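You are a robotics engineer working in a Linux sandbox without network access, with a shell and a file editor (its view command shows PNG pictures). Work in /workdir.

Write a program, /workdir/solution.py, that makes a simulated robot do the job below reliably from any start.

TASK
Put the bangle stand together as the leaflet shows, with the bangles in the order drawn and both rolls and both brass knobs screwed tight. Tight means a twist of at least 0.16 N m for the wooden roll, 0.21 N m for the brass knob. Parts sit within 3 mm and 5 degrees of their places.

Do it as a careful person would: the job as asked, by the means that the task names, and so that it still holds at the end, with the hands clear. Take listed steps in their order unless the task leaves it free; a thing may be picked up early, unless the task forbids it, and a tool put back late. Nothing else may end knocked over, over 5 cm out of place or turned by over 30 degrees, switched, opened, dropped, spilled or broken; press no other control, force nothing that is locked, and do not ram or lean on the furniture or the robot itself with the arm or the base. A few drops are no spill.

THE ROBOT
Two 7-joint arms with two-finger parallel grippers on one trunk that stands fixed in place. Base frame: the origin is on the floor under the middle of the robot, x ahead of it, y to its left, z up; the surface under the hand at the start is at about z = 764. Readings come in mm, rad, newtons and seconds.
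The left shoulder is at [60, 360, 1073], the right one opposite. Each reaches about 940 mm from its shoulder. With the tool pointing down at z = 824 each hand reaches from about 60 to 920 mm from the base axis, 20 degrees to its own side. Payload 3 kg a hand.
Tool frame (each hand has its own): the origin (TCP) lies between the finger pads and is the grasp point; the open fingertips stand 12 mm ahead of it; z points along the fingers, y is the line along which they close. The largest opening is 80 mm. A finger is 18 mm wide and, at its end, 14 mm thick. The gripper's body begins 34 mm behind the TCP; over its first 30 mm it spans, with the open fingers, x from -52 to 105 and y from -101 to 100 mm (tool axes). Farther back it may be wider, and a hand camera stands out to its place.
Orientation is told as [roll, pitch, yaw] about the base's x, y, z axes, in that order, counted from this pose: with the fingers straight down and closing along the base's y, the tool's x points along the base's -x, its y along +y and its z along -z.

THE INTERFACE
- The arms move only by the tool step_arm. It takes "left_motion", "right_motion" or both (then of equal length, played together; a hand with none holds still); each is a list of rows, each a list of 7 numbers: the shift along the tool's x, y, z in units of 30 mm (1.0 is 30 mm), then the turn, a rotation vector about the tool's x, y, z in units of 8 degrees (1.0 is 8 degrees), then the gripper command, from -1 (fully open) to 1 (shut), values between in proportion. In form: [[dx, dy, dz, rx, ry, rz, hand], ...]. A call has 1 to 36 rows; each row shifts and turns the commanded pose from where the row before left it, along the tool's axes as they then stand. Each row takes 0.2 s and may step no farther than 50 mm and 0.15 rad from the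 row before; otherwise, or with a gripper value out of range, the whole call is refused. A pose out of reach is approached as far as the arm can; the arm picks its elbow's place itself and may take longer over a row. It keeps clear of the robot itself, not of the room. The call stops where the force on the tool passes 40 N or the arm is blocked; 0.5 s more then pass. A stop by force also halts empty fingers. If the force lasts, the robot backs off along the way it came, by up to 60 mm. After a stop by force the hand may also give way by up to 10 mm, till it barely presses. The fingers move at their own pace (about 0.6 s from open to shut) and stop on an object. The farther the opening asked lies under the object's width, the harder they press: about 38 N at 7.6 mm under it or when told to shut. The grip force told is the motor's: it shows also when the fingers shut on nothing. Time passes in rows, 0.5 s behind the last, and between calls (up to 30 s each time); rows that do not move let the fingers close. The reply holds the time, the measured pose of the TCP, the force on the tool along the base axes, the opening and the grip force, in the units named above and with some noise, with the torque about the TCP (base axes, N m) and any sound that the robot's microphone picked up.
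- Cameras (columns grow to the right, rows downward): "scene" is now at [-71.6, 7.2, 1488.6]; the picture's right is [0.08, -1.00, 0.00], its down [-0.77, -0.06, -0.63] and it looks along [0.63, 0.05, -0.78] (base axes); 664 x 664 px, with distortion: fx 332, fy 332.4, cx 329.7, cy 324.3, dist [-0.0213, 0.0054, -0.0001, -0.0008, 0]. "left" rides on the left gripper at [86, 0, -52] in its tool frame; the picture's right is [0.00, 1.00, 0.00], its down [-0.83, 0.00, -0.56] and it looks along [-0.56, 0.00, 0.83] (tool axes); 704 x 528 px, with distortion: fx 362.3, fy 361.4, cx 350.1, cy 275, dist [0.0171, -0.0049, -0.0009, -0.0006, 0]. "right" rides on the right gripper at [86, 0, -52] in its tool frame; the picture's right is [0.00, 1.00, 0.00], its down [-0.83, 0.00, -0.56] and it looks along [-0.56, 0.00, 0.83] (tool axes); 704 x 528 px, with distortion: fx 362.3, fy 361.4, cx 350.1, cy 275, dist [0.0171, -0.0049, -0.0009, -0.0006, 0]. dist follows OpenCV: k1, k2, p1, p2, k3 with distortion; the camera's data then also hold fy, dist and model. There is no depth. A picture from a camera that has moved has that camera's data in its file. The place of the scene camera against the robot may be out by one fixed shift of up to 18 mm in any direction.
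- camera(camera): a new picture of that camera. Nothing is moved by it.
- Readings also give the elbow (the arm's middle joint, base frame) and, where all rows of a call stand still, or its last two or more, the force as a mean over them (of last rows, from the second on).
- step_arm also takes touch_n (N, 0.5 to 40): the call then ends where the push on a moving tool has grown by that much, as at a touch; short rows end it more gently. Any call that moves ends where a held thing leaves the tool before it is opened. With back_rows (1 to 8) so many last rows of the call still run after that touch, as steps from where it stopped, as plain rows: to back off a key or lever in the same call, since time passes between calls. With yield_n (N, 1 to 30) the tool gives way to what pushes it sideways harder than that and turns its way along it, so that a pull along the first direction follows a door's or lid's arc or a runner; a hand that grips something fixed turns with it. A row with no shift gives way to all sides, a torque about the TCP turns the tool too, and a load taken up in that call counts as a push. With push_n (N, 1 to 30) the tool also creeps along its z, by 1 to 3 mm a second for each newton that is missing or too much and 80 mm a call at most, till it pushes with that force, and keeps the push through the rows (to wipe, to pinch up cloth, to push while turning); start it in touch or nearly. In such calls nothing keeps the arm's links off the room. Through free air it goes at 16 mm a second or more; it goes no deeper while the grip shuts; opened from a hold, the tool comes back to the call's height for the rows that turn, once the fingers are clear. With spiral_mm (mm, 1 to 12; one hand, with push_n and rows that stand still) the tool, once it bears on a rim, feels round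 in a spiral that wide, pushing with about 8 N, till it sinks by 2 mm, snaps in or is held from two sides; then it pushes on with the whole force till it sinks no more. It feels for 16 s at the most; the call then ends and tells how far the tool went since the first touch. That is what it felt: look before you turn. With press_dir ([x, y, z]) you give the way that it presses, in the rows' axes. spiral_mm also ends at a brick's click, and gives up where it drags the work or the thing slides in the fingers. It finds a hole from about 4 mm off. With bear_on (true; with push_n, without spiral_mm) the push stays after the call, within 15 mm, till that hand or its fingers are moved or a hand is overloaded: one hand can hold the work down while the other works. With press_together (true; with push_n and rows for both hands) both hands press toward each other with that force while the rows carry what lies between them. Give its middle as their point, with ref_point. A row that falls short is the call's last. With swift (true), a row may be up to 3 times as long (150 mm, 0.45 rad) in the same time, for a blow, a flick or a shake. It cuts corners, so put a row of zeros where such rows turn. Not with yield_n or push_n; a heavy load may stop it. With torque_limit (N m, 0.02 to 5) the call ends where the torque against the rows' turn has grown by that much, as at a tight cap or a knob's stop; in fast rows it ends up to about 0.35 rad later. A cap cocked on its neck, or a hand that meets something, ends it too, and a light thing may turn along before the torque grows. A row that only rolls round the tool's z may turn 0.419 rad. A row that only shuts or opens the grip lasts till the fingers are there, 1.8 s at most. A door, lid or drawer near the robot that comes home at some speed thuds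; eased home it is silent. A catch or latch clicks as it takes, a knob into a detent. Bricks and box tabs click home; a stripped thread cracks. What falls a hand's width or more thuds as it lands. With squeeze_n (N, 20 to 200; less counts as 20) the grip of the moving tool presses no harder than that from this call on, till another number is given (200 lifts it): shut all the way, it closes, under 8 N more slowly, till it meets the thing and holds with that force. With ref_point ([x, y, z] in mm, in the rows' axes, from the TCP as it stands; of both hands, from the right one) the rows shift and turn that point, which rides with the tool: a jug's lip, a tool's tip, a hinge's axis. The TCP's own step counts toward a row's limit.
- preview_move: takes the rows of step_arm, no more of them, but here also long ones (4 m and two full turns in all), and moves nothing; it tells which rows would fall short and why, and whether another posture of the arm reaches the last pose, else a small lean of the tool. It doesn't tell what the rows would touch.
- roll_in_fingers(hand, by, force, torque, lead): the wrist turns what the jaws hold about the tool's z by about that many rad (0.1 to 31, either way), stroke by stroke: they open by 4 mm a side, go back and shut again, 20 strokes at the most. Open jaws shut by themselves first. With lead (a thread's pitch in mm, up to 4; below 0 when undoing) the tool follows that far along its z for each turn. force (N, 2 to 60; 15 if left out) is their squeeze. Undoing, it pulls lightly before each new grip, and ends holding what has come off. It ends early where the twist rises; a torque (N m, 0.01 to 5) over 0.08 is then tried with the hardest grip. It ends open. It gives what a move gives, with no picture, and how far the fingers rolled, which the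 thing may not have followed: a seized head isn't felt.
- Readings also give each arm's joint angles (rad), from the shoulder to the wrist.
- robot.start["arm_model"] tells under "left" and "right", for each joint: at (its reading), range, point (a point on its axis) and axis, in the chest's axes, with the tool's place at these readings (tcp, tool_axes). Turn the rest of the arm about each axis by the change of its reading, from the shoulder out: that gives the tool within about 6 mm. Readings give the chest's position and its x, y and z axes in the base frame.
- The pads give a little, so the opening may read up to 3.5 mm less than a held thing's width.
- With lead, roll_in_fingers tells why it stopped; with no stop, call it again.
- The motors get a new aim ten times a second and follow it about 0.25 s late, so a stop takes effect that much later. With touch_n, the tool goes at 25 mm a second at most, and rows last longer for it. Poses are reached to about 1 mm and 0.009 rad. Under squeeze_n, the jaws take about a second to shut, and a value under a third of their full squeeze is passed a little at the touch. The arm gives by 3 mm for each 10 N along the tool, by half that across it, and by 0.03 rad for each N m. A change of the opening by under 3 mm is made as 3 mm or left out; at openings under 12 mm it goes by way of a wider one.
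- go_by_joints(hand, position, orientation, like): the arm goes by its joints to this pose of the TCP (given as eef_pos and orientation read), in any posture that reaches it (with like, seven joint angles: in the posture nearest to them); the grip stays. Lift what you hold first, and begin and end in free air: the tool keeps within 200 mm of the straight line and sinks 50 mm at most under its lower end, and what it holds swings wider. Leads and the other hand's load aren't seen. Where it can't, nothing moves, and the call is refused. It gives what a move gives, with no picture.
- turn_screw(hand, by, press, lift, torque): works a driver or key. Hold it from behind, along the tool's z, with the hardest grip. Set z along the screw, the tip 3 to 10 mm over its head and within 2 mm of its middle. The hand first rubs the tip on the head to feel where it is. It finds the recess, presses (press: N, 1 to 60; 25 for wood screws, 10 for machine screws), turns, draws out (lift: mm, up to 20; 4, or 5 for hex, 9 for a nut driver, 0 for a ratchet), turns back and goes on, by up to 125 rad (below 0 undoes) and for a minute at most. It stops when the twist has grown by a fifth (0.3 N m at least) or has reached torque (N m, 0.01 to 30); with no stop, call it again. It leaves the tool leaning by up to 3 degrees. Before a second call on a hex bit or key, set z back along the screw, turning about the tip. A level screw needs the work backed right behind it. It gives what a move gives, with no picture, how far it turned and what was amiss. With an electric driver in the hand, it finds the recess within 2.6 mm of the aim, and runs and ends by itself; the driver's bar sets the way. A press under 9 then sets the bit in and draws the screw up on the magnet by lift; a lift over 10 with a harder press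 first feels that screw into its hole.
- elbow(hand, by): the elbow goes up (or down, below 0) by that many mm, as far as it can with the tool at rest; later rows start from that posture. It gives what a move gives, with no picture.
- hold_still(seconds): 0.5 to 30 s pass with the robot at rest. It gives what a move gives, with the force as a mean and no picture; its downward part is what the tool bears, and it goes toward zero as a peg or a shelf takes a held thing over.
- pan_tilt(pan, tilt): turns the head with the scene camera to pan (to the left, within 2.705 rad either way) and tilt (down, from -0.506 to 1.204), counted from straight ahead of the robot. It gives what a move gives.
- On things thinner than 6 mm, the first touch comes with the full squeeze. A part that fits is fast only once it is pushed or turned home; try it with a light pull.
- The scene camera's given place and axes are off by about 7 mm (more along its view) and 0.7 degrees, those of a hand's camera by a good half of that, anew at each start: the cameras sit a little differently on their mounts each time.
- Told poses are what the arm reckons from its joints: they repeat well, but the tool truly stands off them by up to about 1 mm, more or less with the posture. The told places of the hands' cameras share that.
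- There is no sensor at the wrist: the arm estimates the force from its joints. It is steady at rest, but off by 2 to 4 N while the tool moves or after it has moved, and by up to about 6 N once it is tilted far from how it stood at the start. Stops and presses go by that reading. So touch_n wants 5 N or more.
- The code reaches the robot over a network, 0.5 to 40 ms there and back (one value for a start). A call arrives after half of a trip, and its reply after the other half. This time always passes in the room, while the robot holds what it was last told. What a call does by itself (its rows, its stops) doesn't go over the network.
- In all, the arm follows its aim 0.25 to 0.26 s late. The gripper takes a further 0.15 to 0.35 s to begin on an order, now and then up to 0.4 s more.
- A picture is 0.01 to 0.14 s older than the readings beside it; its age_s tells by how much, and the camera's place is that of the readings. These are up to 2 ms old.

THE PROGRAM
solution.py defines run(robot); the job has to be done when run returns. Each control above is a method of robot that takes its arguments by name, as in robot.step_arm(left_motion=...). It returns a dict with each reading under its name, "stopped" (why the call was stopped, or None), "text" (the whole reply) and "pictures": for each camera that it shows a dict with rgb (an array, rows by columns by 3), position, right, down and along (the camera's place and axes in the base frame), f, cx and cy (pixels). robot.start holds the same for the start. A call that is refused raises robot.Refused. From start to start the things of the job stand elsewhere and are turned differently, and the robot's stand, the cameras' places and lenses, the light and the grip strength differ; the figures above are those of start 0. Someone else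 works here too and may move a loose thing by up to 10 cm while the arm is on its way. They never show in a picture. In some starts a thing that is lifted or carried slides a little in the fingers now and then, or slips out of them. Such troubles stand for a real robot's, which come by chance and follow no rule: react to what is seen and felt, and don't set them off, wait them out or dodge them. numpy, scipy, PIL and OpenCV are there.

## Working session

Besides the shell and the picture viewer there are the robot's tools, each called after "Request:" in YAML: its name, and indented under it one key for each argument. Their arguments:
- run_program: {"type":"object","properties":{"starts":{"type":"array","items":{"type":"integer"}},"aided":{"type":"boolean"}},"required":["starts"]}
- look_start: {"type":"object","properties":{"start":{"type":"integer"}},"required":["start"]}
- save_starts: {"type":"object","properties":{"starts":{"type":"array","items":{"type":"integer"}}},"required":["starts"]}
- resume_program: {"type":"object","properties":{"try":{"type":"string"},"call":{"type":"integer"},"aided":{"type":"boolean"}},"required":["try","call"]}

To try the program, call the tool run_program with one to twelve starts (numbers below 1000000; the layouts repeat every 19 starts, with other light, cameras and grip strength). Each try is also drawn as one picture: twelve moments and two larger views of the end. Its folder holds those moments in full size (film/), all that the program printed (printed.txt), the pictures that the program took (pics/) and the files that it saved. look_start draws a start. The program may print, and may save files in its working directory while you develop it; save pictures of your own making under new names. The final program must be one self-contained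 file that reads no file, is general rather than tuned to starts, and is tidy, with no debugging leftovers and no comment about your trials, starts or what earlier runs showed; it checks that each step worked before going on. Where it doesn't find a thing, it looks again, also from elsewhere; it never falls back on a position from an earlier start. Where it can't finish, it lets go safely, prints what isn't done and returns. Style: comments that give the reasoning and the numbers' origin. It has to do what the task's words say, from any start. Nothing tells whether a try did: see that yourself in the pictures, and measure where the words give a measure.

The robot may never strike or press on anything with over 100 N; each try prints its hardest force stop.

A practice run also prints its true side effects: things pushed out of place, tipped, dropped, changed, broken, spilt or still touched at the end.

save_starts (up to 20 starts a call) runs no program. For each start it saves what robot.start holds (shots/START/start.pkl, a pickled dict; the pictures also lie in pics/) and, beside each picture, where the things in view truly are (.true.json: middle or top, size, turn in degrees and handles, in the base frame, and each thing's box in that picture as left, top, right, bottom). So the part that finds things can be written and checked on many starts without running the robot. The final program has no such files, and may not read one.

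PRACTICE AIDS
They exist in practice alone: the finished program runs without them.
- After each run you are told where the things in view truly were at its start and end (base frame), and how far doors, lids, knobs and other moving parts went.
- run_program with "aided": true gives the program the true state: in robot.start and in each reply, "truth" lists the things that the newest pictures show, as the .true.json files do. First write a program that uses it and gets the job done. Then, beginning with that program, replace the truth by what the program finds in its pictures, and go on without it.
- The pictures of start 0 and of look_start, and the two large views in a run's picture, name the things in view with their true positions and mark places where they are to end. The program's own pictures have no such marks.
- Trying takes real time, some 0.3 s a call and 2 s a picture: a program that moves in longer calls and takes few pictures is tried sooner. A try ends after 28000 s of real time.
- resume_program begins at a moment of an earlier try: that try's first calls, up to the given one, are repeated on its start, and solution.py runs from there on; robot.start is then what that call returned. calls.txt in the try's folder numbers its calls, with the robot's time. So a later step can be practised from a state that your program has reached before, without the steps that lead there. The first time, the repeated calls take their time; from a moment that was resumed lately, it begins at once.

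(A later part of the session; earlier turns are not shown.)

```bash
cd /workdir; python3 -c "
import json
for s in range(20):
    d=json.load(open(f'shots/{s}/pics/000_scene.true.json'))
    print('---',s)
    for t in d['things']:
        print('  ',t['name'],t['centre'],t.get('size'),t.get('yaw'),t.get('tilt'),t.get('foot_top_z'))
"
```

```text
--- 0
   bangle stand base [595.0, 70.0, 789.0] [220.0, 104.0, 32.0] -90.0 0 [773.0, 805.0]
   top bar [715.0, 70.0, 779.0] [164.0, 32.0, 12.0] -90.0 0 [773.0, 785.0]
   red bangle [610.0, -110.0, 780.0] [60.0, 60.0, 14.0] -90.0 0 [773.0, 787.0]
   yellow bangle [520.0, 345.0, 780.0] [60.0, 60.0, 14.0] -90.0 0 [773.0, 787.0]
   green bangle [559.0, -221.0, 780.0] [60.0, 60.0, 14.0] -29.0 0 [773.0, 787.0]
   blue bangle [610.0, 250.0, 780.0] [60.0, 60.0, 14.0] -90.0 0 [773.0, 787.0]
   white bangle [444.0, -228.0, 777.0] [60.0, 60.0, 14.0] 134.0 12 [761.0, 793.0]
   purple bangle [615.0, 345.0, 780.0] [60.0, 60.0, 14.0] -90.0 0 [773.0, 787.0]
   wooden roll [726.0, 260.0, 794.0] [42.0, 42.0, 89.0] 176.0 90 [773.0, 815.0]
   wooden roll [750.0, -106.0, 794.0] [42.0, 42.0, 89.0] -174.0 90 [773.0, 815.0]
   brass knob [705.0, 320.0, 783.0] [28.0, 28.0, 21.0] -90.0 0 [773.0, 794.0]
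   brass knob [705.0, -180.0, 783.0] [28.0, 28.0, 21.0] -90.0 0 [773.0, 794.0]
   bangle stand kit board [630.0, 70.0, 768.0] [760.0, 340.0, 9.0] -90.0 0 [764.0, 773.0]
   rubber mallet [710.0, -400.0, 793.0] [319.0, 101.0, 58.0] 6.0 0 [764.0, 822.0]
   right tool box catch [688.0, -577.0, 896.0] None None None None
   bangle stand leaflet [946.0, 186.0, 897.0] [420.0, 193.0, 265.0] -96.0 0 [764.0, 1029.0]
--- 1
   bangle stand base [545.0, 20.0, 789.0] [220.0, 104.0, 32.0] -90.0 0 [773.0, 805.0]
   top bar [679.0, -1.0, 779.0] [164.0, 32.0, 12.0] 47.0 0 [773.0, 785.0]
   red bangle [560.0, -160.0, 780.0] [60.0, 60.0, 14.0] -90.0 0 [773.0, 787.0]
   yellow bangle [470.0, 295.0, 780.0] [60.0, 60.0, 14.0] -90.0 0 [773.0, 787.0]
   green bangle [516.0, -301.0, 780.0] [60.0, 60.0, 14.0] 142.0 0 [773.0, 787.0]
   blue bangle [560.0, 200.0, 780.0] [60.0, 60.0, 14.0] -90.0 0 [773.0, 787.0]
   white bangle [430.0, -197.0, 780.0] [60.0, 60.0, 14.0] 76.0 0 [773.0, 787.0]
   purple bangle [565.0, 295.0, 780.0] [60.0, 60.0, 14.0] -90.0 0 [773.0, 787.0]
   wooden roll [672.0, 156.0, 794.0] [42.0, 42.0, 89.0] -130.0 90 [773.0, 815.0]
   wooden roll [721.0, -176.0, 794.0] [42.0, 42.0, 89.0] -62.0 90 [773.0, 815.0]
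   brass knob [655.0, 270.0, 783.0] [28.0, 28.0, 21.0] -90.0 0 [773.0, 794.0]
   brass knob [655.0, -230.0, 783.0] [28.0, 28.0, 21.0] -90.0 0 [773.0, 794.0]
   bangle stand leaflet [864.0, 109.0, 897.0] [420.0, 193.0, 265.0] -90.0 0 [764.0, 1029.0]
   bangle stand kit board [580.0, 20.0, 768.0] [760.0, 340.0, 9.0] -90.0 0 [764.0, 773.0]
   rubber mallet [660.0, -450.0, 793.0] [319.0, 101.0, 58.0] 6.0 0 [764.0, 822.0]
--- 2
   bangle stand base [595.0, -30.0, 789.0] [220.0, 104.0, 32.0] -90.0 0 [773.0, 805.0]
   top bar [719.0, -66.0, 779.0] [164.0, 32.0, 12.0] -105.0 0 [773.0, 785.0]
   red bangle [610.0, -210.0, 780.0] [60.0, 60.0, 14.0] -90.0 0 [773.0, 787.0]
   yellow bangle [520.0, 245.0, 780.0] [60.0, 60.0, 14.0] -90.0 0 [773.0, 787.0]
   green bangle [469.0, -352.0, 780.0] [60.0, 60.0, 14.0] 70.0 0 [773.0, 787.0]
   blue bangle [610.0, 150.0, 780.0] [60.0, 60.0, 14.0] -90.0 0 [773.0, 787.0]
   white bangle [445.0, -175.0, 777.0] [60.0, 60.0, 14.0] -88.0 12 [764.0, 790.0]
   purple bangle [615.0, 245.0, 780.0] [60.0, 60.0, 14.0] -90.0 0 [773.0, 787.0]
   wooden roll [772.0, 75.0, 794.0] [42.0, 42.0, 89.0] 157.0 90 [773.0, 815.0]
   wooden roll [765.0, -249.0, 794.0] [42.0, 42.0, 89.0] 133.0 90 [773.0, 815.0]
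   brass knob [705.0, 220.0, 783.0] [28.0, 28.0, 21.0] -90.0 0 [773.0, 794.0]
   brass knob [705.0, -280.0, 783.0] [28.0, 28.0, 21.0] -90.0 0 [773.0, 794.0]
   bangle stand kit board [630.0, -30.0, 768.0] [760.0, 340.0, 9.0] -90.0 0 [764.0, 773.0]
   bangle stand leaflet [943.0, 92.0, 897.0] [420.0, 193.0, 265.0] -86.0 0 [764.0, 1029.0]
   rubber mallet [710.0, -500.0, 793.0] [319.0, 101.0, 58.0] 6.0 0 [764.0, 822.0]
   right tool box catch [688.0, -677.0, 896.0] None None None None
--- 3
   bangle stand base [545.0, 20.0, 789.0] [220.0, 104.0, 32.0] -90.0 0 [773.0, 805.0]
   top bar [693.0, -10.0, 779.0] [164.0, 32.0, 12.0] 71.0 0 [773.0, 785.0]
   red bangle [560.0, -160.0, 780.0] [60.0, 60.0, 14.0] -90.0 0 [773.0, 787.0]
   yellow bangle [470.0, 295.0, 780.0] [60.0, 60.0, 14.0] -90.0 0 [773.0, 787.0]
   green bangle [414.0, -331.0, 780.0] [60.0, 60.0, 14.0] 75.0 0 [773.0, 787.0]
   blue bangle [560.0, 200.0, 780.0] [60.0, 60.0, 14.0] -90.0 0 [773.0, 787.0]
   white bangle [414.0, -176.0, 780.0] [60.0, 60.0, 14.0] -11.0 0 [773.0, 787.0]
   purple bangle [565.0, 295.0, 780.0] [60.0, 60.0, 14.0] -90.0 0 [773.0, 787.0]
   wooden roll [727.0, 236.0, 794.0] [42.0, 42.0, 89.0] -61.0 90 [773.0, 815.0]
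   wooden roll [655.0, -145.0, 817.0] [42.0, 42.0, 89.0] -90.0 0 [773.0, 862.0]
   brass knob [655.0, 270.0, 783.0] [28.0, 28.0, 21.0] -90.0 0 [773.0, 794.0]
   brass knob [655.0, -230.0, 783.0] [28.0, 28.0, 21.0] -90.0 0 [773.0, 794.0]
   rubber mallet [660.0, -450.0, 793.0] [319.0, 101.0, 58.0] 6.0 0 [764.0, 822.0]
   right tool box catch [638.0, -627.0, 896.0] None None None None
   bangle stand kit board [580.0, 20.0, 768.0] [760.0, 340.0, 9.0] -90.0 0 [764.0, 773.0]
   tape measure [920.0, -175.0, 797.0] [72.0, 32.0, 67.0] -60.0 1 [764.0, 831.0]
--- 4
   bangle stand base [545.0, -30.0, 789.0] [220.0, 104.0, 32.0] -90.0 0 [773.0, 805.0]
   top bar [707.0, -109.0, 779.0] [164.0, 32.0, 12.0] -112.0 0 [773.0, 785.0]
   red bangle [560.0, -210.0, 780.0] [60.0, 60.0, 14.0] -90.0 0 [773.0, 787.0]
   yellow bangle [470.0, 245.0, 780.0] [60.0, 60.0, 14.0] -90.0 0 [773.0, 787.0]
   green bangle [476.0, -364.0, 780.0] [60.0, 60.0, 14.0] 41.0 0 [773.0, 787.0]
   blue bangle [560.0, 150.0, 780.0] [60.0, 60.0, 14.0] -90.0 0 [773.0, 787.0]
   white bangle [361.0, -217.0, 771.0] [60.0, 60.0, 14.0] 96.0 0 [764.0, 778.0]
   purple bangle [565.0, 245.0, 780.0] [60.0, 60.0, 14.0] -90.0 0 [773.0, 787.0]
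   wooden roll [730.0, 175.0, 794.0] [42.0, 42.0, 89.0] 146.0 90 [773.0, 815.0]
   wooden roll [739.0, -255.0, 794.0] [42.0, 42.0, 89.0] -118.0 90 [773.0, 815.0]
   brass knob [655.0, 220.0, 783.0] [28.0, 28.0, 21.0] -90.0 0 [773.0, 794.0]
   brass knob [655.0, -280.0, 783.0] [28.0, 28.0, 21.0] -90.0 0 [773.0, 794.0]
   bangle stand kit board [580.0, -30.0, 768.0] [760.0, 340.0, 9.0] -90.0 0 [764.0, 773.0]
   rubber mallet [660.0, -500.0, 793.0] [319.0, 101.0, 58.0] 6.0 0 [764.0, 822.0]
   tape measure [920.0, -225.0, 797.0] [72.0, 32.0, 67.0] -60.0 1 [764.0, 831.0]
   bangle stand leaflet [874.0, 52.0, 897.0] [420.0, 193.0, 265.0] -89.0 0 [764.0, 1029.0]
--- 5
   bangle stand base [645.0, 20.0, 789.0] [220.0, 104.0, 32.0] -90.0 0 [773.0, 805.0]
   top bar [783.0, 12.0, 779.0] [164.0, 32.0, 12.0] -90.0 0 [773.0, 785.0]
   red bangle [660.0, -160.0, 780.0] [60.0, 60.0, 14.0] -90.0 0 [773.0, 787.0]
   yellow bangle [570.0, 295.0, 780.0] [60.0, 60.0, 14.0] -90.0 0 [773.0, 787.0]
   green bangle [460.0, -208.0, 771.0] [60.0, 60.0, 14.0] -6.0 0 [764.0, 778.0]
   blue bangle [660.0, 200.0, 780.0] [60.0, 60.0, 14.0] -90.0 0 [773.0, 787.0]
   white bangle [586.0, -280.0, 780.0] [60.0, 60.0, 14.0] 133.0 0 [773.0, 787.0]
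   purple bangle [665.0, 295.0, 780.0] [60.0, 60.0, 14.0] -90.0 0 [773.0, 787.0]
   wooden roll [820.0, 157.0, 794.0] [42.0, 42.0, 89.0] -30.0 90 [770.0, 818.0]
   wooden roll [921.0, -121.0, 785.0] [42.0, 42.0, 89.0] -131.0 90 [759.0, 811.0]
   brass knob [755.0, 270.0, 783.0] [28.0, 28.0, 21.0] -90.0 0 [773.0, 794.0]
   brass knob [755.0, -230.0, 783.0] [28.0, 28.0, 21.0] -90.0 0 [773.0, 794.0]
   bangle stand kit board [680.0, 20.0, 768.0] [760.0, 340.0, 9.0] -90.0 0 [764.0, 773.0]
   rubber mallet [760.0, -450.0, 793.0] [319.0, 101.0, 58.0] 6.0 0 [764.0, 822.0]
   right tool box catch [738.0, -627.0, 896.0] None None None None
--- 6
   bangle stand base [595.0, 20.0, 789.0] [220.0, 104.0, 32.0] -90.0 0 [773.0, 805.0]
   top bar [785.0, 204.0, 779.0] [164.0, 32.0, 12.0] 84.0 0 [773.0, 785.0]
   red bangle [610.0, -160.0, 780.0] [60.0, 60.0, 14.0] -90.0 0 [773.0, 787.0]
   yellow bangle [520.0, 295.0, 780.0] [60.0, 60.0, 14.0] -90.0 0 [773.0, 787.0]
   green bangle [559.0, -267.0, 780.0] [60.0, 60.0, 14.0] 111.0 0 [773.0, 787.0]
   blue bangle [610.0, 200.0, 780.0] [60.0, 60.0, 14.0] -90.0 0 [773.0, 787.0]
   white bangle [493.0, -142.0, 780.0] [60.0, 60.0, 14.0] 100.0 0 [773.0, 787.0]
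   purple bangle [615.0, 295.0, 780.0] [60.0, 60.0, 14.0] -90.0 0 [773.0, 787.0]
   wooden roll [774.0, 26.0, 794.0] [42.0, 42.0, 89.0] -41.0 90 [773.0, 815.0]
   wooden roll [693.0, -5.0, 794.0] [42.0, 42.0, 89.0] 116.0 90 [773.0, 815.0]
   brass knob [705.0, 270.0, 783.0] [28.0, 28.0, 21.0] -90.0 0 [773.0, 794.0]
   brass knob [705.0, -230.0, 783.0] [28.0, 28.0, 21.0] -90.0 0 [773.0, 794.0]
   bangle stand kit board [630.0, 20.0, 768.0] [760.0, 340.0, 9.0] -90.0 0 [764.0, 773.0]
--- 7
   bangle stand base [594.0, -73.0, 789.0] [220.0, 104.0, 32.0] -89.0 0 [773.0, 805.0]
   top bar [737.0, -104.0, 779.0] [164.0, 32.0, 12.0] 49.0 0 [773.0, 785.0]
   red bangle [613.0, -252.0, 780.0] [60.0, 60.0, 14.0] -89.0 0 [773.0, 787.0]
   yellow bangle [513.0, 201.0, 780.0] [60.0, 60.0, 14.0] -89.0 0 [773.0, 787.0]
   green bangle [530.0, -379.0, 780.0] [60.0, 60.0, 14.0] -168.0 0 [773.0, 787.0]
   blue bangle [605.0, 108.0, 780.0] [60.0, 60.0, 14.0] -89.0 0 [773.0, 787.0]
   white bangle [484.0, -250.0, 780.0] [60.0, 60.0, 14.0] -103.0 0 [773.0, 787.0]
   purple bangle [608.0, 203.0, 780.0] [60.0, 60.0, 14.0] -89.0 0 [773.0, 787.0]
   wooden roll [709.0, 49.0, 794.0] [42.0, 42.0, 89.0] -141.0 90 [773.0, 815.0]
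   wooden roll [769.0, -259.0, 794.0] [42.0, 42.0, 89.0] -13.0 90 [773.0, 815.0]
   brass knob [698.0, 180.0, 783.0] [28.0, 28.0, 21.0] -89.0 0 [773.0, 794.0]
   brass knob [709.0, -320.0, 783.0] [28.0, 28.0, 21.0] -89.0 0 [773.0, 794.0]
   bangle stand kit board [629.0, -72.0, 768.0] [760.0, 340.0, 9.0] -89.0 0 [764.0, 773.0]
   rubber mallet [710.0, -550.0, 793.0] [319.0, 101.0, 58.0] 6.0 0 [764.0, 822.0]
   tape measure [970.0, -275.0, 797.0] [72.0, 32.0, 67.0] -60.0 1 [764.0, 831.0]
   bangle stand leaflet [928.0, 19.0, 897.0] [420.0, 193.0, 265.0] -88.0 0 [764.0, 1029.0]
--- 8
   bangle stand base [695.0, -80.0, 789.0] [220.0, 104.0, 32.0] -90.0 0 [773.0, 805.0]
   top bar [866.0, -82.0, 779.0] [164.0, 32.0, 12.0] 75.0 0 [773.0, 785.0]
   red bangle [710.0, -260.0, 780.0] [60.0, 60.0, 14.0] -90.0 0 [773.0, 787.0]
   yellow bangle [620.0, 195.0, 780.0] [60.0, 60.0, 14.0] -90.0 0 [773.0, 787.0]
   green bangle [542.0, -370.0, 777.0] [60.0, 60.0, 14.0] 1.0 11 [764.0, 789.0]
   blue bangle [710.0, 100.0, 780.0] [60.0, 60.0, 14.0] -90.0 0 [773.0, 787.0]
   white bangle [505.0, -282.0, 771.0] [60.0, 60.0, 14.0] 94.0 0 [764.0, 778.0]
   purple bangle [715.0, 195.0, 780.0] [60.0, 60.0, 14.0] -90.0 0 [773.0, 787.0]
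   wooden roll [805.0, 104.0, 794.0] [42.0, 42.0, 89.0] -149.0 90 [766.0, 822.0]
   wooden roll [872.0, -223.0, 794.0] [42.0, 42.0, 89.0] -161.0 90 [769.0, 819.0]
   brass knob [805.0, 170.0, 783.0] [28.0, 28.0, 21.0] -90.0 0 [773.0, 794.0]
   brass knob [805.0, -330.0, 783.0] [28.0, 28.0, 21.0] -90.0 0 [773.0, 794.0]
--- 9
   bangle stand base [645.0, 20.0, 789.0] [220.0, 104.0, 32.0] -90.0 0 [773.0, 805.0]
   top bar [765.0, 20.0, 779.0] [164.0, 32.0, 12.0] -90.0 0 [773.0, 785.0]
   red bangle [660.0, -160.0, 780.0] [60.0, 60.0, 14.0] -90.0 0 [773.0, 787.0]
   yellow bangle [570.0, 295.0, 780.0] [60.0, 60.0, 14.0] -90.0 0 [773.0, 787.0]
   green bangle [439.0, -153.0, 771.0] [60.0, 60.0, 14.0] -161.0 0 [764.0, 778.0]
   blue bangle [660.0, 200.0, 780.0] [60.0, 60.0, 14.0] -90.0 0 [773.0, 787.0]
   white bangle [505.0, -275.0, 779.0] [60.0, 60.0, 14.0] -93.0 16 [764.0, 794.0]
   purple bangle [665.0, 295.0, 780.0] [60.0, 60.0, 14.0] -90.0 0 [773.0, 787.0]
   wooden roll [826.0, 184.0, 794.0] [42.0, 42.0, 89.0] 74.0 90 [773.0, 815.0]
   wooden roll [826.0, -21.0, 794.0] [42.0, 42.0, 89.0] -106.0 90 [773.0, 815.0]
   brass knob [755.0, 270.0, 783.0] [28.0, 28.0, 21.0] -90.0 0 [773.0, 794.0]
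   brass knob [755.0, -230.0, 783.0] [28.0, 28.0, 21.0] -90.0 0 [773.0, 794.0]
   bangle stand kit board [680.0, 20.0, 768.0] [760.0, 340.0, 9.0] -90.0 0 [764.0, 773.0]
--- 10
   bangle stand base [693.0, -26.0, 789.0] [220.0, 104.0, 32.0] -89.0 0 [773.0, 805.0]
   top bar [813.0, -23.0, 779.0] [164.0, 32.0, 12.0] -89.0 0 [773.0, 785.0]
   red bangle [712.0, -206.0, 780.0] [60.0, 60.0, 14.0] -89.0 0 [773.0, 787.0]
   yellow bangle [612.0, 247.0, 780.0] [60.0, 60.0, 14.0] -89.0 0 [773.0, 787.0]
   green bangle [593.0, -345.0, 780.0] [60.0, 60.0, 14.0] 53.0 0 [773.0, 787.0]
   blue bangle [704.0, 154.0, 780.0] [60.0, 60.0, 14.0] -89.0 0 [773.0, 787.0]
   white bangle [585.0, -188.0, 780.0] [60.0, 60.0, 14.0] -69.0 0 [773.0, 787.0]
   purple bangle [707.0, 249.0, 780.0] [60.0, 60.0, 14.0] -89.0 0 [773.0, 787.0]
   wooden roll [872.0, 16.0, 794.0] [42.0, 42.0, 89.0] 146.0 90 [773.0, 815.0]
   wooden roll [795.0, 152.0, 794.0] [42.0, 42.0, 89.0] 152.0 90 [773.0, 815.0]
   brass knob [797.0, 226.0, 783.0] [28.0, 28.0, 21.0] -89.0 0 [773.0, 794.0]
   brass knob [809.0, -274.0, 783.0] [28.0, 28.0, 21.0] -89.0 0 [773.0, 794.0]
   bangle stand kit board [728.0, -26.0, 768.0] [760.0, 340.0, 9.0] -89.0 0 [764.0, 773.0]
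--- 11
   bangle stand base [692.0, -28.0, 789.0] [220.0, 104.0, 32.0] -89.0 0 [773.0, 805.0]
   top bar [812.0, -26.0, 779.0] [164.0, 32.0, 12.0] -89.0 0 [773.0, 785.0]
   red bangle [711.0, -208.0, 780.0] [60.0, 60.0, 14.0] -89.0 0 [773.0, 787.0]
   yellow bangle [611.0, 245.0, 780.0] [60.0, 60.0, 14.0] -89.0 0 [773.0, 787.0]
   green bangle [538.0, -177.0, 776.0] [60.0, 60.0, 14.0] 87.0 10 [764.0, 789.0]
   blue bangle [703.0, 152.0, 780.0] [60.0, 60.0, 14.0] -89.0 0 [773.0, 787.0]
   white bangle [544.0, -286.0, 777.0] [60.0, 60.0, 14.0] -78.0 11 [763.0, 790.0]
   purple bangle [706.0, 247.0, 780.0] [60.0, 60.0, 14.0] -89.0 0 [773.0, 787.0]
   wooden roll [880.0, 109.0, 794.0] [42.0, 42.0, 89.0] -33.0 90 [773.0, 815.0]
   wooden roll [845.0, -188.0, 794.0] [42.0, 42.0, 89.0] -122.0 90 [773.0, 815.0]
   brass knob [797.0, 224.0, 783.0] [28.0, 28.0, 21.0] -89.0 0 [773.0, 794.0]
   brass knob [808.0, -276.0, 783.0] [28.0, 28.0, 21.0] -89.0 0 [773.0, 794.0]
   bangle stand kit board [727.0, -28.0, 768.0] [760.0, 340.0, 9.0] -89.0 0 [764.0, 773.0]
--- 12
   bangle stand base [595.0, -30.0, 789.0] [220.0, 104.0, 32.0] -90.0 0 [773.0, 805.0]
   top bar [763.0, -44.0, 779.0] [164.0, 32.0, 12.0] 112.0 0 [773.0, 785.0]
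   red bangle [610.0, -210.0, 780.0] [60.0, 60.0, 14.0] -90.0 0 [773.0, 787.0]
   yellow bangle [520.0, 245.0, 780.0] [60.0, 60.0, 14.0] -90.0 0 [773.0, 787.0]
   green bangle [436.0, -280.0, 776.0] [60.0, 60.0, 14.0] 20.0 10 [762.0, 789.0]
   blue bangle [610.0, 150.0, 780.0] [60.0, 60.0, 14.0] -90.0 0 [773.0, 787.0]
   white bangle [419.0, -183.0, 771.0] [60.0, 60.0, 14.0] -55.0 0 [764.0, 778.0]
   purple bangle [615.0, 245.0, 780.0] [60.0, 60.0, 14.0] -90.0 0 [773.0, 787.0]
   wooden roll [775.0, 188.0, 794.0] [42.0, 42.0, 89.0] 39.0 90 [773.0, 815.0]
   wooden roll [712.0, -225.0, 794.0] [42.0, 42.0, 89.0] -125.0 90 [773.0, 815.0]
   brass knob [705.0, 220.0, 783.0] [28.0, 28.0, 21.0] -90.0 0 [773.0, 794.0]
   brass knob [705.0, -280.0, 783.0] [28.0, 28.0, 21.0] -90.0 0 [773.0, 794.0]
   rubber mallet [710.0, -500.0, 793.0] [319.0, 101.0, 58.0] 6.0 0 [764.0, 822.0]
   bangle stand kit board [630.0, -30.0, 768.0] [760.0, 340.0, 9.0] -90.0 0 [764.0, 773.0]
   right tool box catch [688.0, -677.0, 896.0] None None None None
   tape measure [970.0, -225.0, 797.0] [72.0, 32.0, 67.0] -60.0 1 [764.0, 831.0]
--- 13
   bangle stand base [532.0, -134.0, 789.0] [220.0, 104.0, 32.0] -91.0 0 [773.0, 805.0]
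   top bar [714.0, -100.0, 779.0] [164.0, 32.0, 12.0] -96.0 0 [773.0, 785.0]
   red bangle [545.0, -314.0, 780.0] [60.0, 60.0, 14.0] -91.0 0 [773.0, 787.0]
   yellow bangle [461.0, 142.0, 780.0] [60.0, 60.0, 14.0] -91.0 0 [773.0, 787.0]
   green bangle [421.0, -406.0, 780.0] [60.0, 60.0, 14.0] -132.0 0 [773.0, 787.0]
   blue bangle [549.0, 46.0, 780.0] [60.0, 60.0, 14.0] -91.0 0 [773.0, 787.0]
   white bangle [407.0, -297.0, 780.0] [60.0, 60.0, 14.0] 161.0 0 [773.0, 787.0]
   purple bangle [556.0, 141.0, 780.0] [60.0, 60.0, 14.0] -91.0 0 [773.0, 787.0]
   wooden roll [651.0, 45.0, 794.0] [42.0, 42.0, 89.0] 158.0 90 [773.0, 815.0]
   wooden roll [709.0, -355.0, 794.0] [42.0, 42.0, 89.0] 98.0 90 [773.0, 815.0]
   brass knob [645.0, 115.0, 783.0] [28.0, 28.0, 21.0] -91.0 0 [773.0, 794.0]
   brass knob [639.0, -385.0, 783.0] [28.0, 28.0, 21.0] -91.0 0 [773.0, 794.0]
   bangle stand leaflet [870.0, -14.0, 897.0] [420.0, 193.0, 265.0] -94.0 0 [764.0, 1029.0]
   bangle stand kit board [567.0, -134.0, 768.0] [760.0, 340.0, 9.0] -91.0 0 [764.0, 773.0]
   blue cloth [800.0, 345.0, 776.0] None None None None
--- 14
   bangle stand base [595.0, 20.0, 789.0] [220.0, 104.0, 32.0] -90.0 0 [773.0, 805.0]
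   top bar [766.0, 194.0, 779.0] [164.0, 32.0, 12.0] 86.0 0 [773.0, 785.0]
   red bangle [610.0, -160.0, 780.0] [60.0, 60.0, 14.0] -90.0 0 [773.0, 787.0]
   yellow bangle [520.0, 295.0, 780.0] [60.0, 60.0, 14.0] -90.0 0 [773.0, 787.0]
   green bangle [550.0, -289.0, 780.0] [60.0, 60.0, 14.0] 10.0 0 [773.0, 787.0]
   blue bangle [610.0, 200.0, 780.0] [60.0, 60.0, 14.0] -90.0 0 [773.0, 787.0]
   white bangle [434.0, -201.0, 776.0] [60.0, 60.0, 14.0] 29.0 9 [762.0, 789.0]
   purple bangle [615.0, 295.0, 780.0] [60.0, 60.0, 14.0] -90.0 0 [773.0, 787.0]
   wooden roll [723.0, 11.0, 794.0] [42.0, 42.0, 89.0] 167.0 90 [773.0, 815.0]
   wooden roll [779.0, -103.0, 794.0] [42.0, 42.0, 89.0] -61.0 90 [773.0, 815.0]
   brass knob [705.0, 270.0, 783.0] [28.0, 28.0, 21.0] -90.0 0 [773.0, 794.0]
   brass knob [705.0, -230.0, 783.0] [28.0, 28.0, 21.0] -90.0 0 [773.0, 794.0]
   bangle stand kit board [630.0, 20.0, 768.0] [760.0, 340.0, 9.0] -90.0 0 [764.0, 773.0]
   rubber mallet [710.0, -450.0, 793.0] [319.0, 101.0, 58.0] 6.0 0 [764.0, 822.0]
--- 15
   bangle stand base [545.0, -30.0, 789.0] [220.0, 104.0, 32.0] -90.0 0 [773.0, 805.0]
   top bar [714.0, -76.0, 779.0] [164.0, 32.0, 12.0] 92.0 0 [773.0, 785.0]
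   red bangle [560.0, -210.0, 780.0] [60.0, 60.0, 14.0] -90.0 0 [773.0, 787.0]
   yellow bangle [470.0, 245.0, 780.0] [60.0, 60.0, 14.0] -90.0 0 [773.0, 787.0]
   green bangle [425.0, -195.0, 780.0] [60.0, 60.0, 14.0] -111.0 0 [773.0, 787.0]
   blue bangle [560.0, 150.0, 780.0] [60.0, 60.0, 14.0] -90.0 0 [773.0, 787.0]
   white bangle [329.0, -191.0, 771.0] [60.0, 60.0, 14.0] 102.0 0 [764.0, 778.0]
   purple bangle [565.0, 245.0, 780.0] [60.0, 60.0, 14.0] -90.0 0 [773.0, 787.0]
   wooden roll [637.0, 99.0, 794.0] [42.0, 42.0, 89.0] 2.0 90 [773.0, 815.0]
   wooden roll [852.0, -216.0, 785.0] [42.0, 42.0, 89.0] -172.0 90 [763.0, 807.0]
   brass knob [655.0, 220.0, 783.0] [28.0, 28.0, 21.0] -90.0 0 [773.0, 794.0]
   brass knob [655.0, -280.0, 783.0] [28.0, 28.0, 21.0] -90.0 0 [773.0, 794.0]
   bangle stand kit board [580.0, -30.0, 768.0] [760.0, 340.0, 9.0] -90.0 0 [764.0, 773.0]
   bangle stand leaflet [891.0, 57.0, 897.0] [420.0, 193.0, 265.0] -94.0 0 [764.0, 1029.0]
   rubber mallet [660.0, -500.0, 793.0] [319.0, 101.0, 58.0] 6.0 0 [764.0, 822.0]
   right tool box catch [638.0, -677.0, 896.0] None None None None
--- 16
   bangle stand base [545.0, -30.0, 789.0] [220.0, 104.0, 32.0] -90.0 0 [773.0, 805.0]
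   top bar [687.0, -29.0, 779.0] [164.0, 32.0, 12.0] 45.0 0 [773.0, 785.0]
   red bangle [560.0, -210.0, 780.0] [60.0, 60.0, 14.0] -90.0 0 [773.0, 787.0]
   yellow bangle [470.0, 245.0, 780.0] [60.0, 60.0, 14.0] -90.0 0 [773.0, 787.0]
   green bangle [450.0, -354.0, 780.0] [60.0, 60.0, 14.0] 69.0 0 [773.0, 787.0]
   blue bangle [560.0, 150.0, 780.0] [60.0, 60.0, 14.0] -90.0 0 [773.0, 787.0]
   white bangle [316.0, -276.0, 771.0] [60.0, 60.0, 14.0] -89.0 0 [764.0, 778.0]
   purple bangle [565.0, 245.0, 780.0] [60.0, 60.0, 14.0] -90.0 0 [773.0, 787.0]
   wooden roll [719.0, 90.0, 794.0] [42.0, 42.0, 89.0] -79.0 90 [773.0, 815.0]
   wooden roll [700.0, -182.0, 794.0] [42.0, 42.0, 89.0] -32.0 90 [773.0, 815.0]
   brass knob [655.0, 220.0, 783.0] [28.0, 28.0, 21.0] -90.0 0 [773.0, 794.0]
   brass knob [655.0, -280.0, 783.0] [28.0, 28.0, 21.0] -90.0 0 [773.0, 794.0]
   bangle stand kit board [580.0, -30.0, 768.0] [760.0, 340.0, 9.0] -90.0 0 [764.0, 773.0]
   rubber mallet [660.0, -500.0, 793.0] [319.0, 101.0, 58.0] 6.0 0 [764.0, 822.0]
   bangle stand leaflet [907.0, 72.0, 897.0] [420.0, 193.0, 265.0] -83.0 0 [764.0, 1029.0]
--- 17
   bangle stand base [645.0, -80.0, 789.0] [220.0, 104.0, 32.0] -90.0 0 [773.0, 805.0]
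   top bar [812.0, -120.0, 779.0] [164.0, 32.0, 12.0] 112.0 0 [773.0, 785.0]
   red bangle [660.0, -260.0, 780.0] [60.0, 60.0, 14.0] -90.0 0 [773.0, 787.0]
   yellow bangle [570.0, 195.0, 780.0] [60.0, 60.0, 14.0] -90.0 0 [773.0, 787.0]
   green bangle [587.0, -425.0, 780.0] [60.0, 60.0, 14.0] -74.0 0 [773.0, 787.0]
   blue bangle [660.0, 100.0, 780.0] [60.0, 60.0, 14.0] -90.0 0 [773.0, 787.0]
   white bangle [530.0, -241.0, 780.0] [60.0, 60.0, 14.0] -45.0 0 [773.0, 787.0]
   purple bangle [665.0, 195.0, 780.0] [60.0, 60.0, 14.0] -90.0 0 [773.0, 787.0]
   wooden roll [757.0, 35.0, 794.0] [42.0, 42.0, 89.0] -68.0 90 [773.0, 815.0]
   wooden roll [797.0, -267.0, 794.0] [42.0, 42.0, 89.0] 11.0 90 [773.0, 815.0]
   brass knob [755.0, 170.0, 783.0] [28.0, 28.0, 21.0] -90.0 0 [773.0, 794.0]
   brass knob [755.0, -330.0, 783.0] [28.0, 28.0, 21.0] -90.0 0 [773.0, 794.0]
   bangle stand kit board [680.0, -80.0, 768.0] [760.0, 340.0, 9.0] -90.0 0 [764.0, 773.0]
--- 18
   bangle stand base [545.0, 20.0, 789.0] [220.0, 104.0, 32.0] -90.0 0 [773.0, 805.0]
   top bar [696.0, -12.0, 779.0] [164.0, 32.0, 12.0] 60.0 0 [773.0, 785.0]
   red bangle [560.0, -160.0, 780.0] [60.0, 60.0, 14.0] -90.0 0 [773.0, 787.0]
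   yellow bangle [470.0, 295.0, 780.0] [60.0, 60.0, 14.0] -90.0 0 [773.0, 787.0]
   green bangle [500.0, -295.0, 780.0] [60.0, 60.0, 14.0] 144.0 0 [773.0, 787.0]
   blue bangle [560.0, 200.0, 780.0] [60.0, 60.0, 14.0] -90.0 0 [773.0, 787.0]
   white bangle [404.0, -294.0, 779.0] [60.0, 60.0, 14.0] -24.0 15 [761.0, 796.0]
   purple bangle [565.0, 295.0, 780.0] [60.0, 60.0, 14.0] -90.0 0 [773.0, 787.0]
   wooden roll [655.0, 185.0, 817.0] [42.0, 42.0, 89.0] -90.0 0 [773.0, 862.0]
   wooden roll [718.0, -194.0, 794.0] [42.0, 42.0, 89.0] -46.0 90 [773.0, 815.0]
   brass knob [655.0, 270.0, 783.0] [28.0, 28.0, 21.0] -90.0 0 [773.0, 794.0]
   brass knob [655.0, -230.0, 783.0] [28.0, 28.0, 21.0] -90.0 0 [773.0, 794.0]
   bangle stand kit board [580.0, 20.0, 768.0] [760.0, 340.0, 9.0] -90.0 0 [764.0, 773.0]
   bangle stand leaflet [897.0, 130.0, 897.0] [420.0, 193.0, 265.0] -84.0 0 [764.0, 1029.0]
   rubber mallet [660.0, -450.0, 793.0] [319.0, 101.0, 58.0] 6.0 0 [764.0, 822.0]
--- 19
   bangle stand base [595.0, 70.0, 789.0] [220.0, 104.0, 32.0] -90.0 0 [773.0, 805.0]
   top bar [715.0, 70.0, 779.0] [164.0, 32.0, 12.0] -90.0 0 [773.0, 785.0]
   red bangle [610.0, -110.0, 780.0] [60.0, 60.0, 14.0] -90.0 0 [773.0, 787.0]
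   yellow bangle [520.0, 345.0, 780.0] [60.0, 60.0, 14.0] -90.0 0 [773.0, 787.0]
   green bangle [559.0, -221.0, 780.0] [60.0, 60.0, 14.0] -29.0 0 [773.0, 787.0]
   blue bangle [610.0, 250.0, 780.0] [60.0, 60.0, 14.0] -90.0 0 [773.0, 787.0]
   white bangle [444.0, -228.0, 777.0] [60.0, 60.0, 14.0] 134.0 12 [761.0, 793.0]
   purple bangle [615.0, 345.0, 780.0] [60.0, 60.0, 14.0] -90.0 0 [773.0, 787.0]
   wooden roll [726.0, 260.0, 794.0] [42.0, 42.0, 89.0] 176.0 90 [773.0, 815.0]
   wooden roll [750.0, -106.0, 794.0] [42.0, 42.0, 89.0] -174.0 90 [773.0, 815.0]
   brass knob [705.0, 320.0, 783.0] [28.0, 28.0, 21.0] -90.0 0 [773.0, 794.0]
   brass knob [705.0, -180.0, 783.0] [28.0, 28.0, 21.0] -90.0 0 [773.0, 794.0]
   bangle stand kit board [630.0, 70.0, 768.0] [760.0, 340.0, 9.0] -90.0 0 [764.0, 773.0]
   rubber mallet [710.0, -400.0, 793.0] [319.0, 101.0, 58.0] 6.0 0 [764.0, 822.0]
   right tool box catch [688.0, -577.0, 896.0] None None None None
   bangle stand leaflet [946.0, 186.0, 897.0] [420.0, 193.0, 265.0] -96.0 0 [764.0, 1029.0]
```

```bash
cd /workdir; mkdir -p v; python3 -c "
from PIL import Image
for k in range(5):
    im=Image.new('RGB',(1328,1328))
    for i in range(4):
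        im.paste(Image.open(f'shots/{k*4+i}/pics/000_scene.png'),((i%2)*664,(i//2)*664))
    im.save(f'v/sc{k}.png')
"
```

```text
(no output)
```

View /workdir/v/sc0.png

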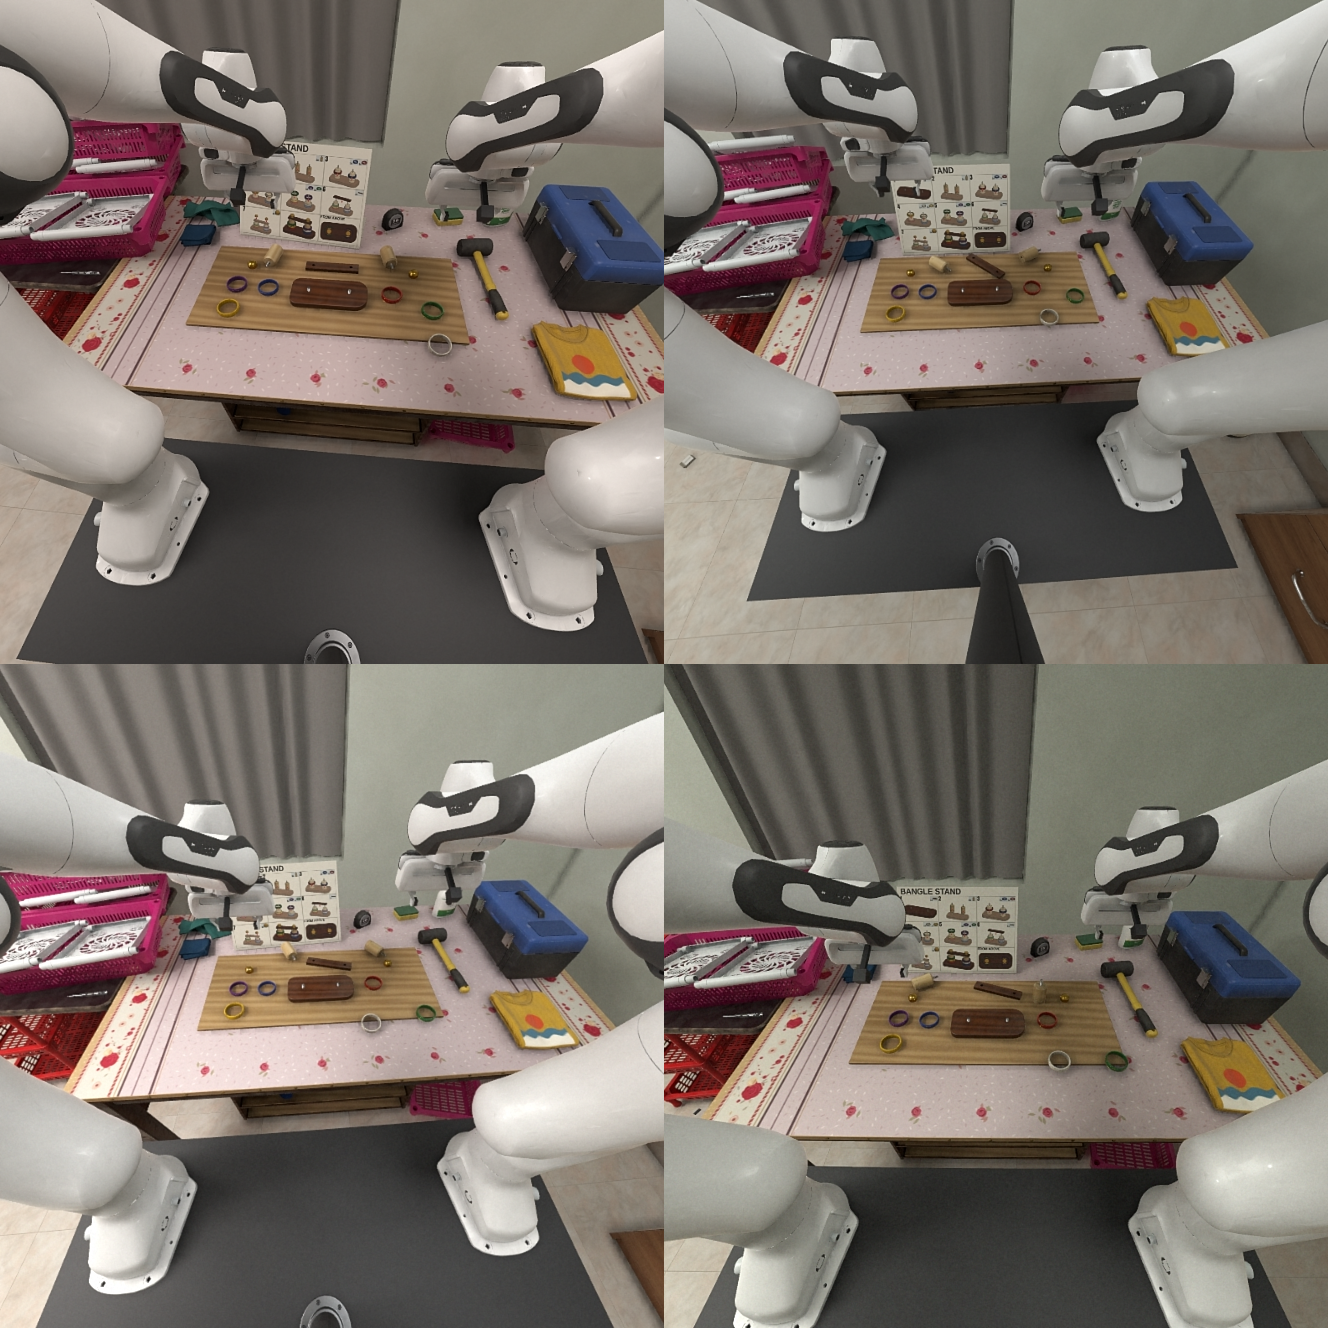

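View /workdir/v/sc2.png

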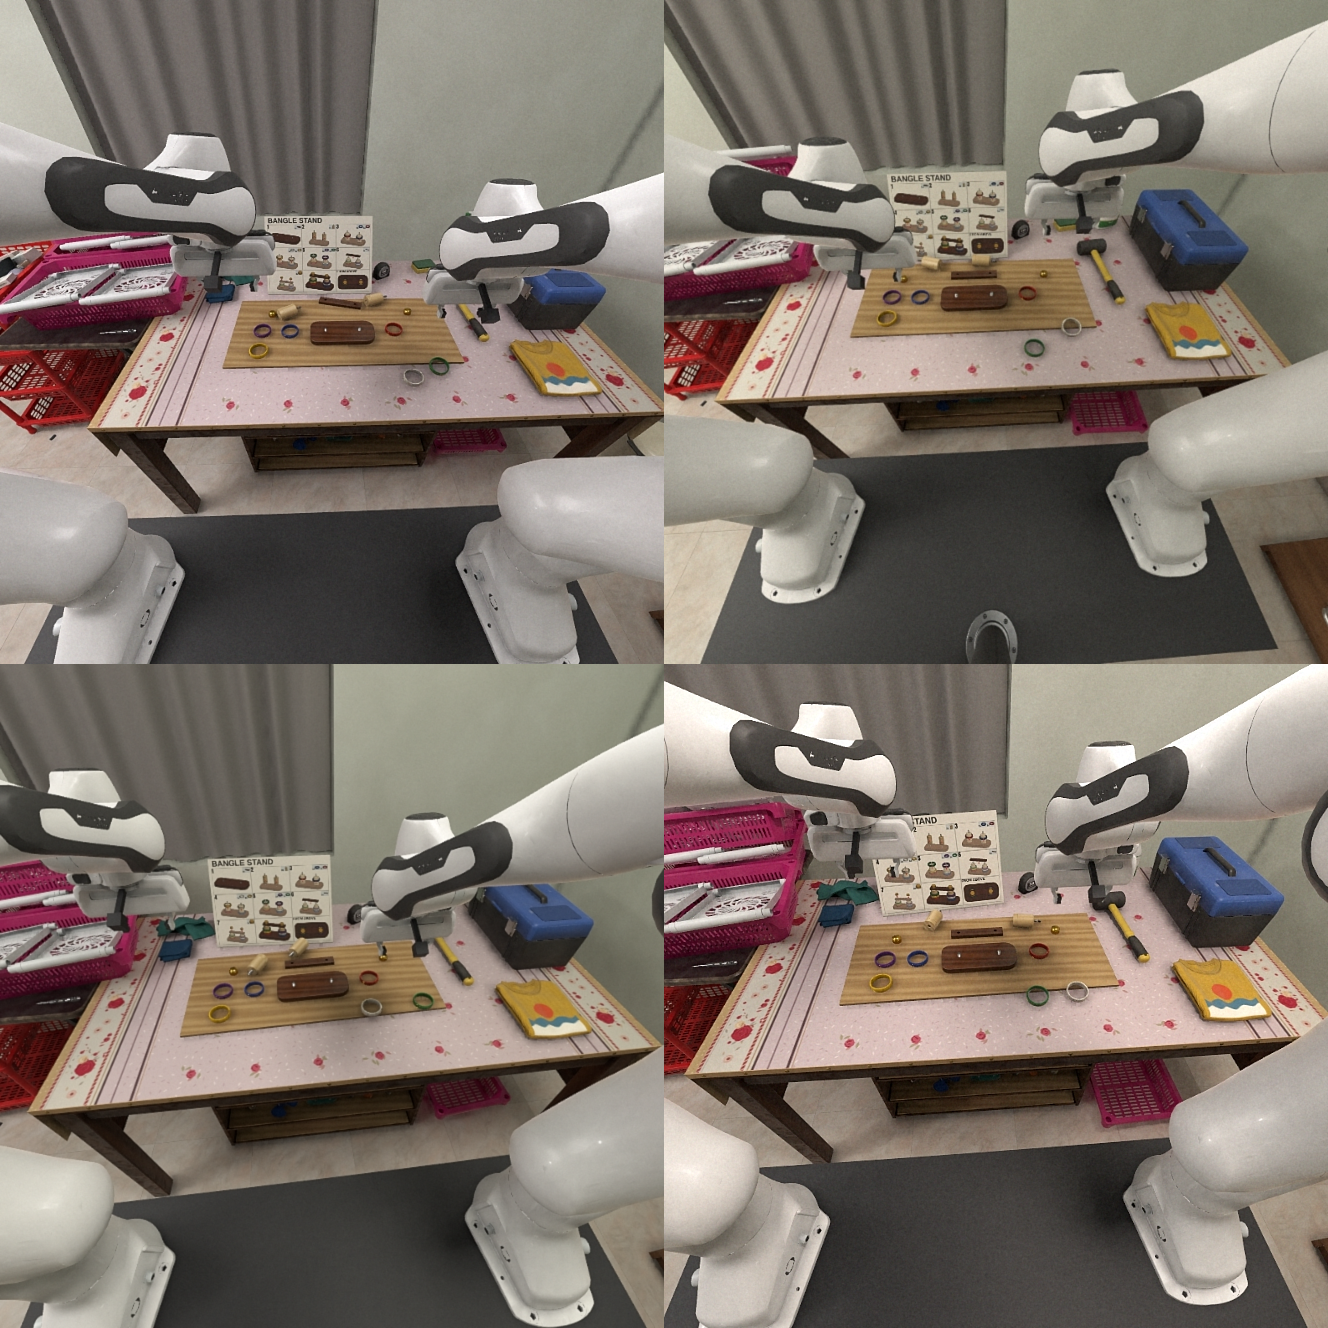

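```bash
mkdir -p /workdir/dev; cd /workdir/dev; cat > lib0.py <<'EOF'
import numpy as np, cv2, pickle, time
from scipy.spatial.transform import Rotation as Rot
R0=np.diag([-1.,1.,-1.])
def rot(ax,deg):
    ax=np.array(ax,float) if not isinstance(ax,str) else np.eye(3)['xyz'.index(ax)]
    return Rot.from_rotvec(ax/np.linalg.norm(ax)*np.radians(deg)).as_matrix()
def down(yaw=0,pitch=0):
    return rot('z',yaw)@rot('y',pitch)@R0
class Bot:
    def __init__(s,robot):
        s.r=robot; s.last=robot.start; s.grip={'left':-1,'right':-1}; s.n=0; s.log=[]
    def pose(s,h):
        return np.array(s.last[h+'_eef_pos']),Rot.from_euler('xyz',s.last[h+'_orientation']).as_matrix()@R0
    def call(s,name,**k):
        t=time.time()
        r=getattr(s.r,name)(**k)
        if 'left_eef_pos' in r: s.last=r
        s.dt=time.time()-t
        return r
    def rows(s,h,p,R,step=45,ang=0.14,g=None):
        p0,Ra=s.pose(h)
        rv=Rot.from_matrix(Ra.T@R).as_rotvec()
        n=int(max(1,np.ceil(np.linalg.norm(p-p0)/step),np.ceil(np.linalg.norm(rv)/ang)))
        out=[]
        for i in range(n):
            Ri=Ra@Rot.from_rotvec(rv*i/n).as_matrix()
            out.append([*(Ri.T@(p-p0)/n/30),*(np.degrees(rv/n)/8),s.grip[h]])
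        return [[float(x) for x in r] for r in out]
    def move(s,h,p,R=None,step=45,ang=0.14,**k):
        if R is None: R=s.pose(h)[1]
        rows=s.rows(h,np.array(p,float),R,step,ang)
        while rows:
            r=s.call('step_arm',**{h+'_motion':rows[:36]},**k); rows=rows[36:]
            if r['stopped']: print('STOP',r['stopped']); break
        return r
    def hand(s,h,gap,**k):
        s.grip[h]=1-gap/40
        return s.call('step_arm',**{h+'_motion':[[0,0,0,0,0,0,s.grip[h]]]},**k)
    def pic(s,c,name=None):
        r=s.call('camera',camera=c)
        p=r['pictures'][c]
        if name:
            pickle.dump(dict(pic=p,truth=r.get('truth'),last={k:v for k,v in s.last.items() if k!='pictures'}),open(name+'.pkl','wb'))
        return p
EOF
cat > ex1.py <<'EOF'
def run(robot):
    b=Bot(robot)
    print(robot.start.get('truth'))
    r=b.call('camera',camera='scene'); print(r.keys(), r['text'], b.dt)
    T={t['name']:t for t in (robot.start['truth'] if isinstance(robot.start['truth'],list) else robot.start['truth']['things'])}
    base=np.array(T['bangle stand base']['centre'])
    lf=base+np.array([340,100,108])
    R=down(0,-29)
    al=R@np.array([-.56,0,.83])
    for k,(d,dy,dz) in enumerate([(330,0,20),(200,100,30),(200,-100,30),(200,0,-30)]):
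        cam=lf-al*d+np.array([0,dy,dz])
        p=cam-R@np.array([86,0,-52])
        r=b.move('left',p,R); print(r['text'],r['pictures'].keys(),b.dt)
        b.pic('left',f'leaf{k}');print(b.dt)
    R=down(0,34)
    b.move('left',base+[-50,0,250],R); b.pic('left','top')
    b.move('left',base+[-50,0,100],R); b.pic('left','top2')
    b.move('left',base+[0,220,130],R); b.pic('left','top3')
EOF
cat lib0.py ex1.py > ../solution.py
```

```text
(no output)
```

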